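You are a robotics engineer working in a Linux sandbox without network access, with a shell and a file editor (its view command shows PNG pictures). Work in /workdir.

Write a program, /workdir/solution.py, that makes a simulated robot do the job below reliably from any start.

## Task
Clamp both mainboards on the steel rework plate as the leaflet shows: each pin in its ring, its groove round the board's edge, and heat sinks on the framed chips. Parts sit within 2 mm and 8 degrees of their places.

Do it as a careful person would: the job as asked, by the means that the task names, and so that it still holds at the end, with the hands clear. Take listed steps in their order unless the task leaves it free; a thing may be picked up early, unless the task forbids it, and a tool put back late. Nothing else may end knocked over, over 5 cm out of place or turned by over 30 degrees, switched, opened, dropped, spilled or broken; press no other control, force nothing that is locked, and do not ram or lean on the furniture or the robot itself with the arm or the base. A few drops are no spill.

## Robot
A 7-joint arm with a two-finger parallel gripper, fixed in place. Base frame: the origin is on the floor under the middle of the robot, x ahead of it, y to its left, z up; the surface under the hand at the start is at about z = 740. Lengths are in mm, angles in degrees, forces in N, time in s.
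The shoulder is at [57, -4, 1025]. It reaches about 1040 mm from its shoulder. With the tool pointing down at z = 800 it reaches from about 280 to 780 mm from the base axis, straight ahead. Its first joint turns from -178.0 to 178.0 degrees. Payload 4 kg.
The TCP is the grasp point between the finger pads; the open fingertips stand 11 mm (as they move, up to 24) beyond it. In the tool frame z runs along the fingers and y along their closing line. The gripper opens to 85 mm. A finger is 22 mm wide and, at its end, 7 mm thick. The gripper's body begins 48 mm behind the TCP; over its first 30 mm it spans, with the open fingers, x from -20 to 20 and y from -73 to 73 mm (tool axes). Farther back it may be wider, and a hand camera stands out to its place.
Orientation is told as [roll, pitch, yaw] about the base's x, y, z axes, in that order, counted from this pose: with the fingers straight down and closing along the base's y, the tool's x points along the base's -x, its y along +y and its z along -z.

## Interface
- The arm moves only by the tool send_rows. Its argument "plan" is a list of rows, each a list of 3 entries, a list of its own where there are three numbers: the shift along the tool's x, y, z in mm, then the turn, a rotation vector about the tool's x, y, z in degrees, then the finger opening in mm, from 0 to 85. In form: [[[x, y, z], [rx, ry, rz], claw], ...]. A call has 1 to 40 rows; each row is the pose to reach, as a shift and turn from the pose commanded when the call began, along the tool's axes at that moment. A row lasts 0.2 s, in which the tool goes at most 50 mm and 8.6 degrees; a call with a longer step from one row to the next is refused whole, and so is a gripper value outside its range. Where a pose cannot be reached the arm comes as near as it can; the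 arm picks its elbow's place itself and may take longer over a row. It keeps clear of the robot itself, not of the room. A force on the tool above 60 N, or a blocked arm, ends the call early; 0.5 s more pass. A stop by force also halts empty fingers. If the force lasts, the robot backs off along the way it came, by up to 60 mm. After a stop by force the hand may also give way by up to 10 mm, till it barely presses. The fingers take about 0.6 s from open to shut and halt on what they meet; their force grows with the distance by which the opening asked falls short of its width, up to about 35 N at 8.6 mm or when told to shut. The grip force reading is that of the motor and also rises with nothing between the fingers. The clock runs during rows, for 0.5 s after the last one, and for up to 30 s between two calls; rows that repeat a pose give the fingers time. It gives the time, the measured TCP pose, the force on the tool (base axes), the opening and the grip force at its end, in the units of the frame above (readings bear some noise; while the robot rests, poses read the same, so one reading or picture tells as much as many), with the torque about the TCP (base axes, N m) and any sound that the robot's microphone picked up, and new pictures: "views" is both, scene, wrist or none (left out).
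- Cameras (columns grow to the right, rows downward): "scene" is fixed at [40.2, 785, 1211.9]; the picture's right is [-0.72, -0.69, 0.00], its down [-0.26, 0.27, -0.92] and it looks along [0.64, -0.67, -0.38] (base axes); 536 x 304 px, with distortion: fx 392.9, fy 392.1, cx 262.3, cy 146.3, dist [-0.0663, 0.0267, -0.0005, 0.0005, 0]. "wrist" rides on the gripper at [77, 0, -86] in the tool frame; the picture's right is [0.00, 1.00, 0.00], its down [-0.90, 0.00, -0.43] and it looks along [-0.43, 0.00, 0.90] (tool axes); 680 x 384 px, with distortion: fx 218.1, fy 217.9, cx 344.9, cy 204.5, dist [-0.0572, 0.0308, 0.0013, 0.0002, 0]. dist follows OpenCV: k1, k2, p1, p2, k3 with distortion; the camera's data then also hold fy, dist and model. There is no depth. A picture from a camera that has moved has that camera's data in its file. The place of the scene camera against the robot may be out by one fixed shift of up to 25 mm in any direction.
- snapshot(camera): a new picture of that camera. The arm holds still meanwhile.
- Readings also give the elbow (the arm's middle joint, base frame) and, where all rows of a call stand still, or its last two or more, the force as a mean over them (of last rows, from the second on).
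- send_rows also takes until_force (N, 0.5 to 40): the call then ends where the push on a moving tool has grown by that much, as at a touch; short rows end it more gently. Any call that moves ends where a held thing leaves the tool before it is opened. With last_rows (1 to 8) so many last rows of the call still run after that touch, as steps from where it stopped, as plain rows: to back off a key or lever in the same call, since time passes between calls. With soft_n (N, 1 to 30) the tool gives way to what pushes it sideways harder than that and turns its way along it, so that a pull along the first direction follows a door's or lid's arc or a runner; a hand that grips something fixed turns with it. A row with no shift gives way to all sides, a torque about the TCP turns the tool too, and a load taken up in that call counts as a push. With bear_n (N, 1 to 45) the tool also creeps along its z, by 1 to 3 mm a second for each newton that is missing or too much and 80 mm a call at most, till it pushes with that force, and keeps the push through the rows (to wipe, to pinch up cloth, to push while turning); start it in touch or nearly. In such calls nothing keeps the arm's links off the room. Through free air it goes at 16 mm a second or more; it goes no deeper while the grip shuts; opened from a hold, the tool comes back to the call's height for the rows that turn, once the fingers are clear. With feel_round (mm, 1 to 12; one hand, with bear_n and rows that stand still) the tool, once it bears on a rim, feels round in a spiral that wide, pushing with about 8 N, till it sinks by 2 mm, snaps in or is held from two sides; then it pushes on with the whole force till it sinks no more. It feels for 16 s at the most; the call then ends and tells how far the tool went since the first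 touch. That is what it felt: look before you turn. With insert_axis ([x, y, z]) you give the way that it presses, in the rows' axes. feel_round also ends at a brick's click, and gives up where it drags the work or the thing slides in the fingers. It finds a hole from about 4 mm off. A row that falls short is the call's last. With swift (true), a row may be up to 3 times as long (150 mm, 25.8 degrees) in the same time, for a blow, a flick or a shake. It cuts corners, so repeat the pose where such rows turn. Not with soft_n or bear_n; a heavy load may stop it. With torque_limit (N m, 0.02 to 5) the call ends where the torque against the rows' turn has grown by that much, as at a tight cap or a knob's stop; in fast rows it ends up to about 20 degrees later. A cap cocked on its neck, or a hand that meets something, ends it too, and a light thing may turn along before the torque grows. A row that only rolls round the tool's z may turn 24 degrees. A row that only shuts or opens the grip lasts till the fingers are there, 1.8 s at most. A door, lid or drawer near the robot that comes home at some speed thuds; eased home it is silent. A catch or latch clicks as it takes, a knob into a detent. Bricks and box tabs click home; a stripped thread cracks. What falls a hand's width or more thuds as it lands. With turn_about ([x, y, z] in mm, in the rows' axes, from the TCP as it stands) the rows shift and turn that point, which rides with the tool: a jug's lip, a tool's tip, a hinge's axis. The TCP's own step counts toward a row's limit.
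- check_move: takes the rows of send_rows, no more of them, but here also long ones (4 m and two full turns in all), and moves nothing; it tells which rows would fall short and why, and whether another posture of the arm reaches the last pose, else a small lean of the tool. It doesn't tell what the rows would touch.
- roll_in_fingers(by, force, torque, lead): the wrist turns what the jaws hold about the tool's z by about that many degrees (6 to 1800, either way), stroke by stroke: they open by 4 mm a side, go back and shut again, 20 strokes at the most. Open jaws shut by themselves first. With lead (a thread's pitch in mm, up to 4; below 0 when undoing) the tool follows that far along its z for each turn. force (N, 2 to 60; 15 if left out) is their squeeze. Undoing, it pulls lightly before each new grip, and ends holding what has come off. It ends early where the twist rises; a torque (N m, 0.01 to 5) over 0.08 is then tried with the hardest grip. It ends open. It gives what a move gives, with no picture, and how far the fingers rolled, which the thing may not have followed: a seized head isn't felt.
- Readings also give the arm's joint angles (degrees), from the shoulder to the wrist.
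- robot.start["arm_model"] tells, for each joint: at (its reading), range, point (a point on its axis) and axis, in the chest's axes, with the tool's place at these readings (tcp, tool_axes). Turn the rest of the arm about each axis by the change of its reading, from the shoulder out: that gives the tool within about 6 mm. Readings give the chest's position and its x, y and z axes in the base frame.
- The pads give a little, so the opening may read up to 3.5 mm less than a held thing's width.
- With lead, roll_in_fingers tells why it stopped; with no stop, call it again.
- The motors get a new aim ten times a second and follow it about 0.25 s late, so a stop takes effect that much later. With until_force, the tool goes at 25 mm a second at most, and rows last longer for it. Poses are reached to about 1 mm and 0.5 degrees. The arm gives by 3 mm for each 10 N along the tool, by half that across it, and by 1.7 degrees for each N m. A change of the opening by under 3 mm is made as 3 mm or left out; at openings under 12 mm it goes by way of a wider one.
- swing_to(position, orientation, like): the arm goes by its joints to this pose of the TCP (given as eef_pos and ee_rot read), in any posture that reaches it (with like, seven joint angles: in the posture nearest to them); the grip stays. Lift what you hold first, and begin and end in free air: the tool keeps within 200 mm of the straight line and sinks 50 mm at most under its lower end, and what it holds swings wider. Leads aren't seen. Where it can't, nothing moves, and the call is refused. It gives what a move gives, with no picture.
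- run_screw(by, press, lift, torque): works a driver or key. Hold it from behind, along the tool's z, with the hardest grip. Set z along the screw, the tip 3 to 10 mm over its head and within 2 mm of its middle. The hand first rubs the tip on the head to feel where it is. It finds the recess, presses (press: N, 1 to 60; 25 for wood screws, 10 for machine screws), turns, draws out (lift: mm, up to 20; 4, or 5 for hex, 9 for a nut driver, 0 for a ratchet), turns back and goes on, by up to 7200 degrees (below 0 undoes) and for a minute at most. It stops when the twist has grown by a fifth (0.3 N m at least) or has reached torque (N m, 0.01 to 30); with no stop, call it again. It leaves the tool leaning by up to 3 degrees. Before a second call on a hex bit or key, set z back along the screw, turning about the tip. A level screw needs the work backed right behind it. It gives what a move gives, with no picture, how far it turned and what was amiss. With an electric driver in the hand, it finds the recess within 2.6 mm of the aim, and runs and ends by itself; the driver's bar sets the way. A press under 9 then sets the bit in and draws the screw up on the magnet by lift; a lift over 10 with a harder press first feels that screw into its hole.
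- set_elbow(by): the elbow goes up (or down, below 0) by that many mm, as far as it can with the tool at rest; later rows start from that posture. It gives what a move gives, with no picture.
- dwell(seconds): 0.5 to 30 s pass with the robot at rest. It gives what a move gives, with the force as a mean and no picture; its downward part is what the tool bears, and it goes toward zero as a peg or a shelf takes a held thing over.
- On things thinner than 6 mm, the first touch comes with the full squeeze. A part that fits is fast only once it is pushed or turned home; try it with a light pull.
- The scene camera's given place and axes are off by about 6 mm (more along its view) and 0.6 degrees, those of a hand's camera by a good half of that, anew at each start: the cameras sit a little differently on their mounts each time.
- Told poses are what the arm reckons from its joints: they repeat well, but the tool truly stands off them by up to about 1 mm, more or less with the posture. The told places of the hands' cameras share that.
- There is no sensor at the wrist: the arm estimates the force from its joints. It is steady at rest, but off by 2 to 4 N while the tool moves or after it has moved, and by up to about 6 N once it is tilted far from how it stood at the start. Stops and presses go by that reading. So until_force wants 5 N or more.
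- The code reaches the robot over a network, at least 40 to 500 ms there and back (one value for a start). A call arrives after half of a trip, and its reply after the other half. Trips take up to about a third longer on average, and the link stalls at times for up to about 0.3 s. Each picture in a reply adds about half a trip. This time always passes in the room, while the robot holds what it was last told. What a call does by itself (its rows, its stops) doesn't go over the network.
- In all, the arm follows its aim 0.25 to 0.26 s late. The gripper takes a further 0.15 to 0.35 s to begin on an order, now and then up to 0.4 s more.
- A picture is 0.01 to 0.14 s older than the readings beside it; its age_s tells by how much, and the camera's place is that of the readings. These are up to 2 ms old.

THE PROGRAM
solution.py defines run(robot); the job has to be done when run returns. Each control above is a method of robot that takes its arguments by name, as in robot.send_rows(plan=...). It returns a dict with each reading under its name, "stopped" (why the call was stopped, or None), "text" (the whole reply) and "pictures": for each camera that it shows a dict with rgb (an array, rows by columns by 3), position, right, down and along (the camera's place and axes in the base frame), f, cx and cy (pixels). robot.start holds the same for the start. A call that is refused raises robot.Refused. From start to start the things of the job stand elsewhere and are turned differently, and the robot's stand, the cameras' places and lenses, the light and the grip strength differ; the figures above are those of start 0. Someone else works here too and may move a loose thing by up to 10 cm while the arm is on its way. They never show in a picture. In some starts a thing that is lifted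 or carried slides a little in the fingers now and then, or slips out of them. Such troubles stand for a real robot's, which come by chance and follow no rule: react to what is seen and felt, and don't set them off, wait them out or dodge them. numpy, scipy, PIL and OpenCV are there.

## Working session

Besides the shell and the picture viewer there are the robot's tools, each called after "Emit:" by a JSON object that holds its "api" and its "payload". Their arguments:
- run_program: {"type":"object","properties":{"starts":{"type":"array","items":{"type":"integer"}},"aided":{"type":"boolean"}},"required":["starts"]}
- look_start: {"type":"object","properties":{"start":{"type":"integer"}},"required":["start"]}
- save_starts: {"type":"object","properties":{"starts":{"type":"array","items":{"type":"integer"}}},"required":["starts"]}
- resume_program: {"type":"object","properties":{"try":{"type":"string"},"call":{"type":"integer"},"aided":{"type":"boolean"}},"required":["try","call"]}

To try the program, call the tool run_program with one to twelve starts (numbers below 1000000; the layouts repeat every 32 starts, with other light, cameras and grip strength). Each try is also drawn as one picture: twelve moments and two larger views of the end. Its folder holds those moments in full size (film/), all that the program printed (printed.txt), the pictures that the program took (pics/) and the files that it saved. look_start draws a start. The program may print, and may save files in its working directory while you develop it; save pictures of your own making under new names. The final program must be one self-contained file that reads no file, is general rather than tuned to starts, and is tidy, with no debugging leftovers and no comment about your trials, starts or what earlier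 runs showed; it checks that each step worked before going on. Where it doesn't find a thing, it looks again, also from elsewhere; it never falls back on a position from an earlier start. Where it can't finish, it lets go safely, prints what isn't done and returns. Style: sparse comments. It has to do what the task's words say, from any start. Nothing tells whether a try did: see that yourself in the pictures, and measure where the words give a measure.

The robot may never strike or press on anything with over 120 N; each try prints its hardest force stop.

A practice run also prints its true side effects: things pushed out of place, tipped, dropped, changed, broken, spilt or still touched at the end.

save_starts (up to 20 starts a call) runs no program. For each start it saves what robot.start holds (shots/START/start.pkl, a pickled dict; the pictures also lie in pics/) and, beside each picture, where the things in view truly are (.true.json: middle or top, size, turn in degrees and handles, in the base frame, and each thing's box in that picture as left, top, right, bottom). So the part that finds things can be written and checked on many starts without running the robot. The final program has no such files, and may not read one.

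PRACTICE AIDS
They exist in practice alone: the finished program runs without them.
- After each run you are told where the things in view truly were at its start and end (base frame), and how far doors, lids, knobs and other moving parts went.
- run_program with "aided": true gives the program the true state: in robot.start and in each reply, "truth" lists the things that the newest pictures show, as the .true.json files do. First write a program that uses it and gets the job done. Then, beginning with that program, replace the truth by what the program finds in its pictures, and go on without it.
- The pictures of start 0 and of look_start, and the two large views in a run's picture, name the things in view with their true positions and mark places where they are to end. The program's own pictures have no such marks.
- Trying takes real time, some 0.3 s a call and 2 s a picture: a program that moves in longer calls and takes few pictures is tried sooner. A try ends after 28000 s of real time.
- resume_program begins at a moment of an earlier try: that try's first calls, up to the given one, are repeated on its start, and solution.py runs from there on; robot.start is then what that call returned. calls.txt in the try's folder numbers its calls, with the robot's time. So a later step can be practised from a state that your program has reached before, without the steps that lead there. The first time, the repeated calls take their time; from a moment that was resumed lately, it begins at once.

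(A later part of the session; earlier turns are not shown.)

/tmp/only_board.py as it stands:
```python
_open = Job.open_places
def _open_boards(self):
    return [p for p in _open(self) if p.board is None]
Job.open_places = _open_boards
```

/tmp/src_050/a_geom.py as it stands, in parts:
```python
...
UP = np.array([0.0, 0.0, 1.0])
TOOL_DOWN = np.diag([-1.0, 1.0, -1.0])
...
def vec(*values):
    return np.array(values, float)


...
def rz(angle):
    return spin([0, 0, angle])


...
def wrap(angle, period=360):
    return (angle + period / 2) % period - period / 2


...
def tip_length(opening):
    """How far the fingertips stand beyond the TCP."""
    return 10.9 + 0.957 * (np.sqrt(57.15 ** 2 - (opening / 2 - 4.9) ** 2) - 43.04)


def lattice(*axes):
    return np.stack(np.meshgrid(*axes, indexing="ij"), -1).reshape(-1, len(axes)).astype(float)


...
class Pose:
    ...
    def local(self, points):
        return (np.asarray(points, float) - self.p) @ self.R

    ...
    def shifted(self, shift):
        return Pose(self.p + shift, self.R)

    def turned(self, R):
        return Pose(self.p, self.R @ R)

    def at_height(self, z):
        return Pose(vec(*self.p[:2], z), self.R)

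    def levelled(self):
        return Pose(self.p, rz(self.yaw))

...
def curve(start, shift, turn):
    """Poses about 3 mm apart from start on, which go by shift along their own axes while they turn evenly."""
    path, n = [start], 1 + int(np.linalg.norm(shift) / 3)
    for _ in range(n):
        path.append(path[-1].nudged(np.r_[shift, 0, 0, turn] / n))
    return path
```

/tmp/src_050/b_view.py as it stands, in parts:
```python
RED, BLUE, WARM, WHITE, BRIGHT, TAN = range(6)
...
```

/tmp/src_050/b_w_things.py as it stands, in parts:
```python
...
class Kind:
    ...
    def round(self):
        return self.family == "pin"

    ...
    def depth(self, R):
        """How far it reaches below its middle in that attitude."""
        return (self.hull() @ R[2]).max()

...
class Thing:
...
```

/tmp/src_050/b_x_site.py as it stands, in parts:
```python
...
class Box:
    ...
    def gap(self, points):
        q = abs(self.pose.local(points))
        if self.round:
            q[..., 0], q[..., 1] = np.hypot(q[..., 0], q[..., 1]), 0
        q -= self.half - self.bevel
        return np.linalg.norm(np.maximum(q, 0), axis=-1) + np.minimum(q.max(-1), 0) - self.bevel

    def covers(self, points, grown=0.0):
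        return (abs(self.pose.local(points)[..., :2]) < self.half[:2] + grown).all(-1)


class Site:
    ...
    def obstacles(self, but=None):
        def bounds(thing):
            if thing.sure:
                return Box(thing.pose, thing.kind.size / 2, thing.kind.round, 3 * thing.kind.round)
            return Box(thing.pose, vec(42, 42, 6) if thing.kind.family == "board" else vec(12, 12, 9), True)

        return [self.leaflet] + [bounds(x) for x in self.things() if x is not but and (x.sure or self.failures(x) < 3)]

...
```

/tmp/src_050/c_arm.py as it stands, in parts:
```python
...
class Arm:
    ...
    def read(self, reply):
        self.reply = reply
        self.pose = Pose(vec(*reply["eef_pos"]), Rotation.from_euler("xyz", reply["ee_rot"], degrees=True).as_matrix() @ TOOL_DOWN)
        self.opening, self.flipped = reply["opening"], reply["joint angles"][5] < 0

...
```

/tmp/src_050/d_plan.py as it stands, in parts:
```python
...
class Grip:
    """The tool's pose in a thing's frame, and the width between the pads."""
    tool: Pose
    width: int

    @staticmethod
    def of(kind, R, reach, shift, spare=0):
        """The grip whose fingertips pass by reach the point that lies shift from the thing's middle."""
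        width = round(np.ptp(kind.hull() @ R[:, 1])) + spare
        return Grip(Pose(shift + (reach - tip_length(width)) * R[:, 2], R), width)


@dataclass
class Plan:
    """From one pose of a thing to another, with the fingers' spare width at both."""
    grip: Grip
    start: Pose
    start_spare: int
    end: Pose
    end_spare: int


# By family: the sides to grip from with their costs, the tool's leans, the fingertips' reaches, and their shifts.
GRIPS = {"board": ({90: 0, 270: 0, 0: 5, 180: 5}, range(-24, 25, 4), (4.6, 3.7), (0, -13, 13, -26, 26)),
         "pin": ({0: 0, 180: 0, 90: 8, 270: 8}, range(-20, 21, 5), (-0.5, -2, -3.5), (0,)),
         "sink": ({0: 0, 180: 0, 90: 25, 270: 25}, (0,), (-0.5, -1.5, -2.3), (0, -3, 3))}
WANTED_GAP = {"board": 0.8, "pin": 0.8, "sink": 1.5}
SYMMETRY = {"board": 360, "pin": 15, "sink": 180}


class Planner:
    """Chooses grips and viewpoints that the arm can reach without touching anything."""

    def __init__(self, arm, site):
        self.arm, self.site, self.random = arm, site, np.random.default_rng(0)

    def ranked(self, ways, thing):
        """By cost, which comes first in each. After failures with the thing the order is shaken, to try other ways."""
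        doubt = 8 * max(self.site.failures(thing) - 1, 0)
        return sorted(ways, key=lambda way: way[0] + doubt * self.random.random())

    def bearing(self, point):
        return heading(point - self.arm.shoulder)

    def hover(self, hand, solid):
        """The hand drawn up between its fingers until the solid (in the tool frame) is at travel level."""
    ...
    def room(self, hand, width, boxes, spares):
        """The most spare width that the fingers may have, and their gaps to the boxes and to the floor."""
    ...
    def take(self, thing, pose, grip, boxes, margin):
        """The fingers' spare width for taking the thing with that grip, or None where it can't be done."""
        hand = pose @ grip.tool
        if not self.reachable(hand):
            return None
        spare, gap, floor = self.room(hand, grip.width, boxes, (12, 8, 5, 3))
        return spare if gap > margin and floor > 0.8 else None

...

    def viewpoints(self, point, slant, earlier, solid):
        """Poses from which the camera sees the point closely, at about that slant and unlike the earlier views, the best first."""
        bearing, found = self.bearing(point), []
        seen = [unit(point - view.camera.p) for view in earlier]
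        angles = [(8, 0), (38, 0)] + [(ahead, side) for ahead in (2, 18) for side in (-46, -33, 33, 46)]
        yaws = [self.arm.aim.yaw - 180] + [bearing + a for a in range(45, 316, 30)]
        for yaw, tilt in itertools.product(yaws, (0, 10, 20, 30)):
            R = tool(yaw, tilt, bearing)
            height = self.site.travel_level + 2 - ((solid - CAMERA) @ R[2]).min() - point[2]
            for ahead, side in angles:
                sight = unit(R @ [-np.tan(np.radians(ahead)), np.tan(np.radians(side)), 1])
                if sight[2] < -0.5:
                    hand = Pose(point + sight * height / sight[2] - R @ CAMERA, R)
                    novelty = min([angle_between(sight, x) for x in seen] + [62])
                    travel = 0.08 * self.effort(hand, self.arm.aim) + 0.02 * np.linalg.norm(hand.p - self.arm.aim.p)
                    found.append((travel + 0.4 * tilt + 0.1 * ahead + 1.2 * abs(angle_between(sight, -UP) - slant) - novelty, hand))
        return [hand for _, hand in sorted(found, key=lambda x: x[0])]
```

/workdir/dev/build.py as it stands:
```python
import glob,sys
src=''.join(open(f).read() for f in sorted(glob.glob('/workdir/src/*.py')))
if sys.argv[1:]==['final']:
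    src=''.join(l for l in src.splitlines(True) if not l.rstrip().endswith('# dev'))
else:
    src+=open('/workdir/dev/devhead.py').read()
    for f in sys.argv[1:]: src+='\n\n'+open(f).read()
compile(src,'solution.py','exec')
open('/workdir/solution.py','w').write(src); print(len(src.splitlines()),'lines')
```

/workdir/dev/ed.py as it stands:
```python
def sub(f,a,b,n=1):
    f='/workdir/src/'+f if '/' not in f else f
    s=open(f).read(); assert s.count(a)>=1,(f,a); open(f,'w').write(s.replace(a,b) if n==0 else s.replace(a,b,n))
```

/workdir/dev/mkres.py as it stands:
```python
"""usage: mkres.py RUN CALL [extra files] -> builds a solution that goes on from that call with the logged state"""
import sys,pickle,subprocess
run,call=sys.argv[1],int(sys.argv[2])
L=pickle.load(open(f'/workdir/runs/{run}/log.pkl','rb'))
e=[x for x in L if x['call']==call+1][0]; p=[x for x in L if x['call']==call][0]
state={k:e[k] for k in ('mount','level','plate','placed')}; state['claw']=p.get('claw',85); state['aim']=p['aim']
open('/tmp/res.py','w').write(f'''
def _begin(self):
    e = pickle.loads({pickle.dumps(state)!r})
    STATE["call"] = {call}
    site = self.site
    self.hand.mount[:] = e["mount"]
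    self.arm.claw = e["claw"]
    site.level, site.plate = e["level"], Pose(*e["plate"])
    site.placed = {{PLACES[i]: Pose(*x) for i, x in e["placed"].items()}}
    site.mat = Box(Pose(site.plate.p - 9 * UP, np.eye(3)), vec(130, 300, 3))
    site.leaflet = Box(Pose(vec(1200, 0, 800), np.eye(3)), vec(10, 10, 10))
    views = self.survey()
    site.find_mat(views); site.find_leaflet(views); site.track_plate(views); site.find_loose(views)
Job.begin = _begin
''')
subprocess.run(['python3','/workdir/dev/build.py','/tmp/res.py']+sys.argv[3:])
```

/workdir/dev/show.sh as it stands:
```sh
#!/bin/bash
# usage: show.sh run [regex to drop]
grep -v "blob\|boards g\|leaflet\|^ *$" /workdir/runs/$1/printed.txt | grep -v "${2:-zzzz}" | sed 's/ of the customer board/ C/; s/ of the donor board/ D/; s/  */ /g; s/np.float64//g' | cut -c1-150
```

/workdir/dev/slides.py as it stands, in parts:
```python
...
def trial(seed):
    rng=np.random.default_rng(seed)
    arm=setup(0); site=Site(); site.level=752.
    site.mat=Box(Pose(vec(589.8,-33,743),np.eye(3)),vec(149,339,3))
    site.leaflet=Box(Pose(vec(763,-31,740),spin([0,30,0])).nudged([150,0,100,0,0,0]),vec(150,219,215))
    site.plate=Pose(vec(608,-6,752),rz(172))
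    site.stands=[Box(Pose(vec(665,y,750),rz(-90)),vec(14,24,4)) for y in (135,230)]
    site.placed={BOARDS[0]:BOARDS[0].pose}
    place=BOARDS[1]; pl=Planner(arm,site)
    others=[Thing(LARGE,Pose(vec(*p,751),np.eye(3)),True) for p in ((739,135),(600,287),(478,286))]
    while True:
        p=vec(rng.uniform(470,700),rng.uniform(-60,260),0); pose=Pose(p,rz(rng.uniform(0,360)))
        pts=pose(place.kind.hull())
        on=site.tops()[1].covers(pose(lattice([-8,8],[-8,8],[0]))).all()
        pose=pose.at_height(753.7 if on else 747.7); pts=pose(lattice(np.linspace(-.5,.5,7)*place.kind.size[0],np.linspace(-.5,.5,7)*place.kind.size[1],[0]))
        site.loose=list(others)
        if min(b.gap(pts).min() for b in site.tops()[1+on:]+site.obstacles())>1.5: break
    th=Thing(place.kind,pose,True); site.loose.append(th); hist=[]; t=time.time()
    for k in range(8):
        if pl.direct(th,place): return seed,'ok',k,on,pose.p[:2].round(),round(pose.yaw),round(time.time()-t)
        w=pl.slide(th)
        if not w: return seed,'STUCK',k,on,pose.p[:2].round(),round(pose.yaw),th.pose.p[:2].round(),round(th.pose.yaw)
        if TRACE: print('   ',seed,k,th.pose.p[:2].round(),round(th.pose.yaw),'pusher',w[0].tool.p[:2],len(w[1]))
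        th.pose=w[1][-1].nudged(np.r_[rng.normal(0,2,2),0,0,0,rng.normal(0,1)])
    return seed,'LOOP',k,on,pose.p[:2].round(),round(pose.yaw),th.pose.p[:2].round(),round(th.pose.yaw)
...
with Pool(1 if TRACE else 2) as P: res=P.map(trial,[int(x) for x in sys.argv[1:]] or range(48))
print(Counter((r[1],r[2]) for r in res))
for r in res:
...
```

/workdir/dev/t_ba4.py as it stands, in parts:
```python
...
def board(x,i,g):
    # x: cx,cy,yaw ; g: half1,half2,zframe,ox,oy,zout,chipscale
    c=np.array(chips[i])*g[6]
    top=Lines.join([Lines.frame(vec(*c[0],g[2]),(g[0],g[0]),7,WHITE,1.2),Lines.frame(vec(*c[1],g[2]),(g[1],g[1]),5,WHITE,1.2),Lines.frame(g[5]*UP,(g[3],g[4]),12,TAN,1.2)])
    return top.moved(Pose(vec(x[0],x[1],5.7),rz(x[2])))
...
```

```bash
cd /workdir && python3 - <<'E'
s=open('src/d_plan.py').read()
a=s.index('    @staticmethod\n    def pushes('); b=s.index('    def viewpoints(')
new='''    @staticmethod
    def pushes(start, base):
        """The side pushed toward and a board's path: straight on for a bit or to the base's edge, or in a curve."""
        skew = np.clip(wrap(base.pose.yaw - start.yaw, 90), -35, 35)
        for side in range(0, 360, 90):
            ahead = rz(side)[:, 0]
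            way = start.R @ ahead @ base.pose.R
            brink = min(((base.half - 8 - np.sign(way) * base.pose.local(start.p)) / (abs(way) + 1e-6))[:2])
            curves = [(brink, 0)] if side % 180 else [(max(1.6 * abs(turn), 15), turn) for turn in (skew, -35, 35)]
            for run, turn in curves + [(22, 0), (50, 0)]:
                if 2 < run <= brink:
                    yield side, [start.shifted(-3 * start.R @ ahead)] + curve(start, run * ahead, turn)

    def pusher(self, kind, side, path, base, fixed, boxes):
        """The fingers' place on the base behind a board, for pushing it along the path toward that side, or None."""
        deep, wide, _ = abs(kind.size @ rz(side)).round()
        opening = int(wide - 16)
        behind = Pose((tip_length(opening) - 1.7) * UP - (deep / 2 + 10) * rz(side)[:, 0], rz(side) @ TOOL_DOWN)
        tips = np.array([(pose @ behind)(lattice([-11, 0, 11], [-wide / 2, wide / 2], [tip_length(opening) - 2])) for pose in path])
        if base.covers(tips[0]).mean() > 0.5 and min(box.gap(x).min() for x, group in ((tips, fixed), (tips[0], boxes)) for box in group) > 1:
            for place in (behind, behind.turned(rz(180))):
                hands = [pose @ place for pose in path[::3] + path[-1:]]
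                joints = [self.arm.joints(hand) for hand in hands]
                if (all(q is not None for q in joints) and abs(np.diff(joints, axis=0)).max() < 40
                        and all(self.room(hand, opening, [self.site.leaflet], (0,))[1] > 1 for hand in (hands[0], hands[-1]))):
                    return Grip(place, opening)
        return None

    def slide(self, board):
        """A board on a bare top is too thin to pinch, so it is pushed till one end stands out over an edge of the mat or the plate.
        Searches the cheapest such series of pushes; gives the fingers' place and the board's path for the first one, or None."""
        site, kind = self.site, board.kind
        tops, boxes = site.tops(), site.obstacles(board)
        base = tops[int(tops[1].covers(board.pose.p))]
        height = base.pose.p[2] + base.half[2]
        if abs(board.pose.p[2] - kind.depth(board.pose.R) - height) > 1.8:
            return None
        fixed = [site.leaflet] + [box for box in tops if box.pose.p[2] + box.half[2] > height]
        outline = kind.top.points[kind.top.layer == TAN][::2]
        grips = [Grip.of(kind, rz(side) @ TOOL_DOWN, 4.6, vec(0, end, 0)) for side in (90, 270) for end in (-26, 26)]
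        ways, seen = [(0, None, [board.pose.levelled().at_height(height + 1.7)], None)], set()
        while ways and len(seen) < 250:
            (cost, side, path, first), *ways = self.ranked(ways, board)
            pose = path[-1]
            cell = (*pose.p[:2] // 12, wrap(pose.yaw, 180) // 10)
            if cell in seen:
                continue
            if side is not None:
                if not (pusher := self.pusher(kind, side, path, base, fixed, boxes)):
                    continue
                first = first or (pusher, path)
                if not base.covers(pose.p, -15) and any(self.take(board, pose, grip, boxes, 3) for grip in grips):
                    return first
            seen.add(cell)
            for side, path in self.pushes(pose, base):
                swept = np.array([x(outline) for x in path[1::2] + path[-1:]])
                gaps = np.min([box.gap(swept).min(1) for box in fixed], axis=0)
                if gaps.min() > min(gaps[0] - 1, 1):
                    brushes = np.maximum(4 - gaps, 0).sum() + sum(np.maximum(4 - box.gap(swept).min(1), 0).sum() for box in boxes)
                    nearer = base.inside(pose.p) - base.inside(path[-1].p)
                    ways.append((cost + 5 + 0.05 * len(path) + 0.5 * brushes - 0.06 * nearer, side, path, first))
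        return None

'''
open('src/d_plan.py','w').write(s[:a]+new+s[b:])
exec(open('dev/ed.py').read())
sub('b_x_site.py','''    def covers(self, points, grown=0.0):
        return (abs(self.pose.local(points)[..., :2]) < self.half[:2] + grown).all(-1)
''','''    def inside(self, points):
        """How far the points lie inside the outline, seen from above."""
        return (self.half - abs(self.pose.local(points)))[..., :2].min(-1)

    def covers(self, points, grown=0.0):
        return self.inside(points) > -grown
''')
s=open('dev/slides.py').read()
s=s.replace("print(Counter((r[1],r[2]) for r in res))","print(Counter((r[1],r[2]) for r in res), 'time', sorted(r[-1] for r in res if r[1]=='ok')[-5:])")
open('dev/slides.py','w').write(s)
E
grep -n "TAN" src/*.py | head -5; OMP_NUM_THREADS=1 timeout 570 python3 -u dev/slides.py | cut -c1-220
```

```text
src/b_view.py:3:RED, BLUE, WARM, WHITE, BRIGHT, TAN = range(6)
src/b_w_things.py:93:                          Lines.frame(-0.57 * UP, (22.42, 34.36), 12, TAN, 1.2)])
src/d_plan.py:208:        outline = kind.top.points[kind.top.layer == TAN][::2]
Counter({('STUCK', 0): 12, ('ok', 2): 12, ('ok', 1): 11, ('ok', 3): 10, ('ok', 5): 2, ('ok', 0): 1}) time [5, 5, 6, 11, 11]
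0 STUCK 0 True [617.  26.] 15 [617.  26.] 15
3 STUCK 0 True [604. -30.] 156 [604. -30.] 156
6 STUCK 0 True [594.  50.] 133 [594.  50.] 133
13 STUCK 0 True [611. -59.] -32 [611. -59.] -32
15 STUCK 0 False [480. 123.] 53 [480. 123.] 53
27 STUCK 0 True [630.  40.] 44 [630.  40.] 44
28 STUCK 0 True [651.  45.] -65 [651.  45.] -65
39 STUCK 0 False [585. 113.] 49 [585. 113.] 49
43 STUCK 0 True [620. -46.] 7 [620. -46.] 7
44 STUCK 0 False [474. 195.] -36 [474. 195.] -36
45 STUCK 0 False [602. 109.] -85 [602. 109.] -85
46 STUCK 0 False [615. 188.] -176 [615. 188.] -176
```

```bash
cd /workdir && sed -e 's/^exec(open(.\/workdir\/dev\/lib.py.).read()); VERB=False/exec(open("\/workdir\/dev\/lib.py").read()); VERB=False\nimport inspect,textwrap\n_s=open("src\/d_plan.py").read(); _s=_s[_s.index("    def slide"):_s.index("    def viewpoints")].replace("        return None\\n\\n","        print(len(seen),len(ways),sorted(seen)[:0],np.ptp(np.array(list(seen)),axis=0))\\n        return None\\n\\n"); exec(textwrap.dedent(_s)); Planner.slide=slide/' dev/slides.py > /tmp/sl2.py && OMP_NUM_THREADS=1 timeout 570 python3 -u /tmp/sl2.py 15 39 44 45 46 6 13| cut -c1-220
```

```text
5 0 [] [3. 4. 0.]
1 0 [] [0. 0. 0.]
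5 0 [] [2. 4. 0.]
3 0 [] [2. 2. 0.]
1 0 [] [0. 0. 0.]
1 0 [] [0. 0. 0.]
1 0 [] [0. 0. 0.]
Counter({('STUCK', 0): 7}) time []
15 STUCK 0 False [480. 123.] 53 [480. 123.] 53
39 STUCK 0 False [585. 113.] 49 [585. 113.] 49
44 STUCK 0 False [474. 195.] -36 [474. 195.] -36
45 STUCK 0 False [602. 109.] -85 [602. 109.] -85
46 STUCK 0 False [615. 188.] -176 [615. 188.] -176
6 STUCK 0 True [594.  50.] 133 [594.  50.] 133
13 STUCK 0 True [611. -59.] -32 [611. -59.] -32
```

```bash
cd /workdir && cat > /tmp/dbg.py <<'E'
s=open('/workdir/dev/slides.py').read()
s=s[:s.index('    th=Thing')]+'    th=Thing(place.kind,pose,True); site.loose.append(th); return pl,site,th\n'
exec(s)
for seed in (46,44):
    pl,site,board=trial(seed); kind=board.kind
    tops, boxes = site.tops(), site.obstacles(board); base=tops[0]; height=746
    fixed = [site.leaflet] + [box for box in tops if box.pose.p[2] + box.half[2] > height]
    outline = kind.top.points[kind.top.layer == TAN][::2]; print(kind.size,len(outline),np.ptp(outline,axis=0))
    for side,path in pl.pushes(board.pose,base):
        swept = np.array([x(outline) for x in path[1::2] + path[-1:]])
        gaps = np.min([box.gap(swept).min(1) for box in fixed], axis=0)
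        print(side,path[-1].p[:2].round(),round(path[-1].yaw),gaps[0].round(1),gaps.min().round(1),bool(pl.pusher(kind,side,path,base,fixed,boxes)))
E
python3 /tmp/dbg.py
```

```text
[46.  70.   3.4] 24 [44.84 68.72  0.  ]
0 [600. 188.] -180 6.7 6.7 False
0 [561. 200.] 149 6.7 6.7 False
0 [563. 169.] -141 6.7 6.7 False
0 [593. 187.] -176 6.7 6.7 False
0 [565. 185.] -176 6.7 6.7 False
90 [ 654. -364.] -176 6.7 -1.1 False
90 [616. 166.] -176 6.7 0.4 True
90 [618. 138.] -176 6.7 -0.9 True
180 [630. 189.] -180 6.7 -1.1 True
180 [669. 176.] 149 6.7 -1.1 False
180 [666. 208.] -141 6.7 -1.1 False
180 [637. 190.] -176 6.7 -1.1 True
180 [665. 192.] -176 6.7 -1.1 False
270 [607. 298.] -176 6.7 5.8 False
270 [613. 210.] -176 6.7 5.9 False
270 [611. 238.] -176 6.7 5.8 False
[46.  70.   3.4] 24 [44.84 68.72  0.  ]
0 [527. 177.] -1 88.1 66.0 False
0 [508. 152.] -71 88.1 47.5 False
0 [527. 177.] -1 88.1 66.0 False
0 [492. 182.] -36 88.1 71.0 False
0 [515. 166.] -36 88.1 52.6 False
90 [548. 298.] -36 88.1 84.3 False
90 [487. 213.] -36 88.1 88.1 False
90 [504. 236.] -36 88.1 88.1 False
180 [457. 208.] -36 88.1 88.1 True
270 [449. 159.] -36 88.1 72.9 True
270 [462. 177.] -36 88.1 77.8 True
```

```bash
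cd /workdir && python3 - <<'E'
s=open('src/d_plan.py').read()
a=s.index('        deep, wide, _ = abs(kind.size'); b=s.index('    def slide(')
new='''        deep, wide, _ = abs(kind.size @ rz(side)).round()
        for opening, flip in itertools.product((int(wide - 16), int(wide - 30)), (0, 180)):
            place = Pose((tip_length(opening) - 1.7) * UP - (deep / 2 + 10) * rz(side)[:, 0], rz(side + flip) @ TOOL_DOWN)
            hands = [pose @ place for pose in path[::3] + path[-1:]]
            tips = np.array([hand(lattice([-11, 0, 11], vec(-1, 1) * (opening / 2 + 7), [tip_length(opening) - 2])) for hand in hands])
            if base.covers(tips[0]).sum() > 2 and min(box.gap(x).min() for x, group in ((tips, fixed), (tips[0], boxes)) for box in group) > 1:
                joints = [self.arm.joints(hand) for hand in hands]
                if (all(q is not None for q in joints) and abs(np.diff(joints, axis=0)).max() < 40
                        and all(self.room(hand, opening, [self.site.leaflet], (0,))[1] > 1 for hand in (hands[0], hands[-1]))):
                    return Grip(place, opening)
        return None

'''
open('src/d_plan.py','w').write(s[:a]+new+s[b:])
E
OMP_NUM_THREADS=1 timeout 570 python3 -u dev/slides.py | cut -c1-220
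```

```text
Counter({('ok', 2): 16, ('ok', 1): 12, ('ok', 3): 11, ('STUCK', 0): 7, ('ok', 4): 1, ('ok', 0): 1}) time [5, 5, 5, 7, 7]
0 STUCK 0 True [617.  26.] 15 [617.  26.] 15
3 STUCK 0 True [604. -30.] 156 [604. -30.] 156
6 STUCK 0 True [594.  50.] 133 [594.  50.] 133
13 STUCK 0 True [611. -59.] -32 [611. -59.] -32
28 STUCK 0 True [651.  45.] -65 [651.  45.] -65
43 STUCK 0 True [620. -46.] 7 [620. -46.] 7
45 STUCK 0 False [602. 109.] -85 [602. 109.] -85
```

```bash
cd /workdir && python3 dev/mkres.py 041_start105 176 /tmp/only_board.py
```

```text
1839 lines
```

Emit:
{"api": "resume_program", "payload": {"try": "041_start105", "call": 176}}

```text
start 105: the program ran to its end; ended at 714 s after 54 calls; force stops 0; side effects: none; picture: runs/051_start105/film.png
truly, at the start (base frame, mm): customer mainboard middle [665.0, 135.0, 756.0], turned -90.0 degrees; donor mainboard middle [665.0, 230.0, 756.0], turned -90.0 degrees; steel rework plate middle [608.0, -6.0, 753.0], turned 172.0 degrees; red clamp pin middle [672.0, -138.0, 754.0], turned 83.0 degrees; red clamp pin middle [737.0, -245.0, 754.0], turned 153.0 degrees; blue clamp pin middle [461.0, -360.0, 754.0], turned 22.0 degrees; blue clamp pin middle [614.0, -315.0, 754.0], turned 44.0 degrees; yellow clamp pin middle [676.0, -262.0, 754.0], turned 60.0 degrees; red clamp pin middle [504.0, -385.0, 747.0], turned 179.0 degrees; red clamp pin middle [656.0, -226.0, 754.0], turned 44.0 degrees; blue clamp pin middle [719.0, -139.0, 754.0], turned 63.0 degrees; blue clamp pin middle [476.0, -302.0, 754.0], turned 28.0 degrees; large heat sink middle [739.0, 135.0, 751.0], turned 145.0 degrees; small heat sink middle [375.0, -61.0, 745.0], turned 135.0 degrees; large heat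 sink middle [600.0, 287.0, 751.0], turned 3.0 degrees; small heat sink middle [478.0, 286.0, 751.0], turned -19.0 degrees
truly, at the end (base frame, mm): customer mainboard middle [663.0, -14.0, 758.0], turned 172.0 degrees; donor mainboard middle [553.0, 3.0, 758.0], turned 172.0 degrees; steel rework plate middle [608.0, -6.0, 753.0], turned 172.0 degrees; red clamp pin middle [672.0, -138.0, 754.0], turned 83.0 degrees; red clamp pin middle [737.0, -245.0, 754.0], turned 153.0 degrees; blue clamp pin middle [461.0, -360.0, 754.0], turned 22.0 degrees; blue clamp pin middle [614.0, -315.0, 754.0], turned 44.0 degrees; yellow clamp pin middle [676.0, -262.0, 754.0], turned 60.0 degrees; red clamp pin middle [504.0, -385.0, 747.0], turned 179.0 degrees; red clamp pin middle [656.0, -226.0, 754.0], turned 44.0 degrees; blue clamp pin middle [719.0, -139.0, 754.0], turned 63.0 degrees; blue clamp pin middle [476.0, -302.0, 754.0], turned 28.0 degrees; large heat sink middle [739.0, 135.0, 751.0], turned 145.0 degrees; small heat sink middle [375.0, -61.0, 745.0], turned 135.0 degrees; large heat sink middle [600.0, 287.0, 751.0], turned 3.0 degrees; small heat sink middle [478.0, 286.0, 751.0], turned -19.0 degrees
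```

```bash
cd /workdir && grep -v "audit\|blob\|plate moved\|held share" runs/051_start105/printed.txt | cut -c1-150 | head -40
```

```text
[180 563] leaflet [173.5   -0.74  -3.  ] 0.25 217 mat [590.   -33.   742.48] 0.0 [148.5 339.    3. ]
[180 563]    boards green [(array([530.07, 139.18, 754.48]), np.float32(2.41)), (array([745.7 , 137.31, 754.48]), np.float32(1.29))]
[180 563] == donor board green 46.0 [530.3  139.06 754.48] False
[183 571]    board green [np.float64(0.24), np.float64(0.6), np.float64(0.35)] [530.14 138.77 747.11] yaw -137.1 tilt 0.2 share 0.85
[183 571] == donor board green 46.0 [530.14 138.77 747.18] True
[183 571]    slide [33.   -0.   18.45] [558.19 186.24 747.18] -102.14843671352217 21
[188 593]    feel -0.23 -0.33 [-1.4, -0.4, 4.3]
[190 599] == donor board green 46.0 [558.19 186.24 747.18] False
[193 606]    board green [np.float64(0.26), np.float64(0.62), np.float64(0.35)] [552.49 189.41 747.1 ] yaw -102.1 tilt 0.1 share 0.82
[193 606] == donor board green 46.0 [552.49 189.41 747.18] True
[193 606]    slide [-33.     0.    18.45] [550.15 170.15 747.18] -90.0 9
[197 623]    feel 0.07 -0.03 [-1.1, 0.3, 4.0]
[199 628] == donor board green 46.0 [550.15 170.15 747.18] False
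[202 634]    board green [np.float64(0.28), np.float64(0.64), np.float64(0.31)] [551.99 166.62 747.04] yaw -89.1 tilt 0.2 share 0.83
[202 634] == donor board green 46.0 [551.99 166.62 747.18] True
[202 634]    slide [ 0.   45.   21.84] [449.5  164.98 747.18] -89.08579118019084 37
[206 649]    feel -0.02 -0.12 [-1.5, -0.3, 4.7]
[208 659] == donor board green 46.0 [449.5  164.98 747.18] False
[211 666]    board green [np.float64(0.25), np.float64(0.53), np.float64(0.34)] [446.4  164.09 747.  ] yaw -89.0 tilt 0.2 share 0.75
[211 666] == donor board green 46.0 [446.4  164.09 747.18] True
[211 666]    plan [ -0.   -26.    16.99] yaw 1 12 8
[214 678]    gripped 45.9 20.1 [-0.11  0.54 -0.03]
[216 683]    gauge in hand [ 0.59  0.53 -0.1 ] error [ 0.35  0.12 27.02] [ 0.29 -0.42  0.32]
[217 686]    gauge in hand [-0.12  0.14 -0.09] error [0.26 0.06 6.54] [-0.04  0.04 -0.15]
[219 691]    feel 0.36 0.26 [-1.9, -0.1, 3.9]
[219 691]    gauge in hand [-0.16 -0.11 -0.05] error [ 0.31 -0.09  0.16] [ 0.01  0.15 -0.22]
Both boards are clamped and all heat sinks are in place.
[230 714] END
                                                                                                                                                      
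```

```bash
cd /workdir && python3 dev/build.py && cp -r src /tmp/src_052 && cat dev/tr.sh dev/chk.py
```

```text
1817 lines
#!/bin/bash
# troubles of runs
for r in "$@"; do for d in /workdir/runs/$r*; do n=$(basename $d); echo "## $n"; /workdir/dev/show.sh $n | grep "Looking\|STOP\|AMISS\|TROUBLE\|Stopped\|Both\|restage\|UNWIND\|SOUND\|slide\|NUDGE\|Error\|withdraw" | cut -c1-${W:-90} | head -${N:-14}; done; done
"""stdin lines: name, then x y z yaw for both boards and the plate, x y z for 9 pins (r r b b y r r b b), x y z yaw for 4 sinks (L S L S)"""
exec(open('/workdir/dev/lib.py').read())
for line in sys.stdin:
    w=line.split()
    if not w: continue
    n=list(map(float,w[1:])); assert len(n)==12+27+16,(w[0],len(n))
    B=np.reshape(n[:12],(3,4)); P=np.reshape(n[12:39],(9,3)); S=np.reshape(n[39:],(4,4))
    things=[(BOARDS[i].kind,B[i,:3],B[i,3]) for i in (0,1)]+[(PINS[c],p,None) for c,p in zip('red red blue blue yellow red red blue blue'.split(),P)]+[(k,s[:3],s[3]) for k,s in zip((LARGE,SMALL)*2,S)]
    def errs(d):
        pl=Pose(vec(B[2,0]+d[0],B[2,1]+d[1],752.2),rz(B[2,3]+d[2])); out=[]
        for place in PLACES:
            t=pl@place.pose
            k,p,yaw=min((x for x in things if x[0] is place.kind),key=lambda x:np.linalg.norm(x[1]-t.p))
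            out.append((np.linalg.norm((p-t.p)[:2]),abs(p[2]-t.p[2]),0 if yaw is None else abs(wrap(yaw-t.yaw,360 if k.family=='board' else 180))))
        return np.array(out)
    d=min(lattice(*[np.linspace(-.5,.5,5)]*3),key=lambda d:(errs(d)[:,0]**2).sum()); e=errs(d)
    print(w[0],'boards %.1f pins %.1f sinks %.1f'%(e[:2,0].max(),e[2:11,0].max(),e[11:,0].max()),'dz %.1f turn %.0f'%(e[:,1].max(),e[:,2].max()),'| as rounded %.1f'%errs(np.zeros(3))[:,0].max())
```

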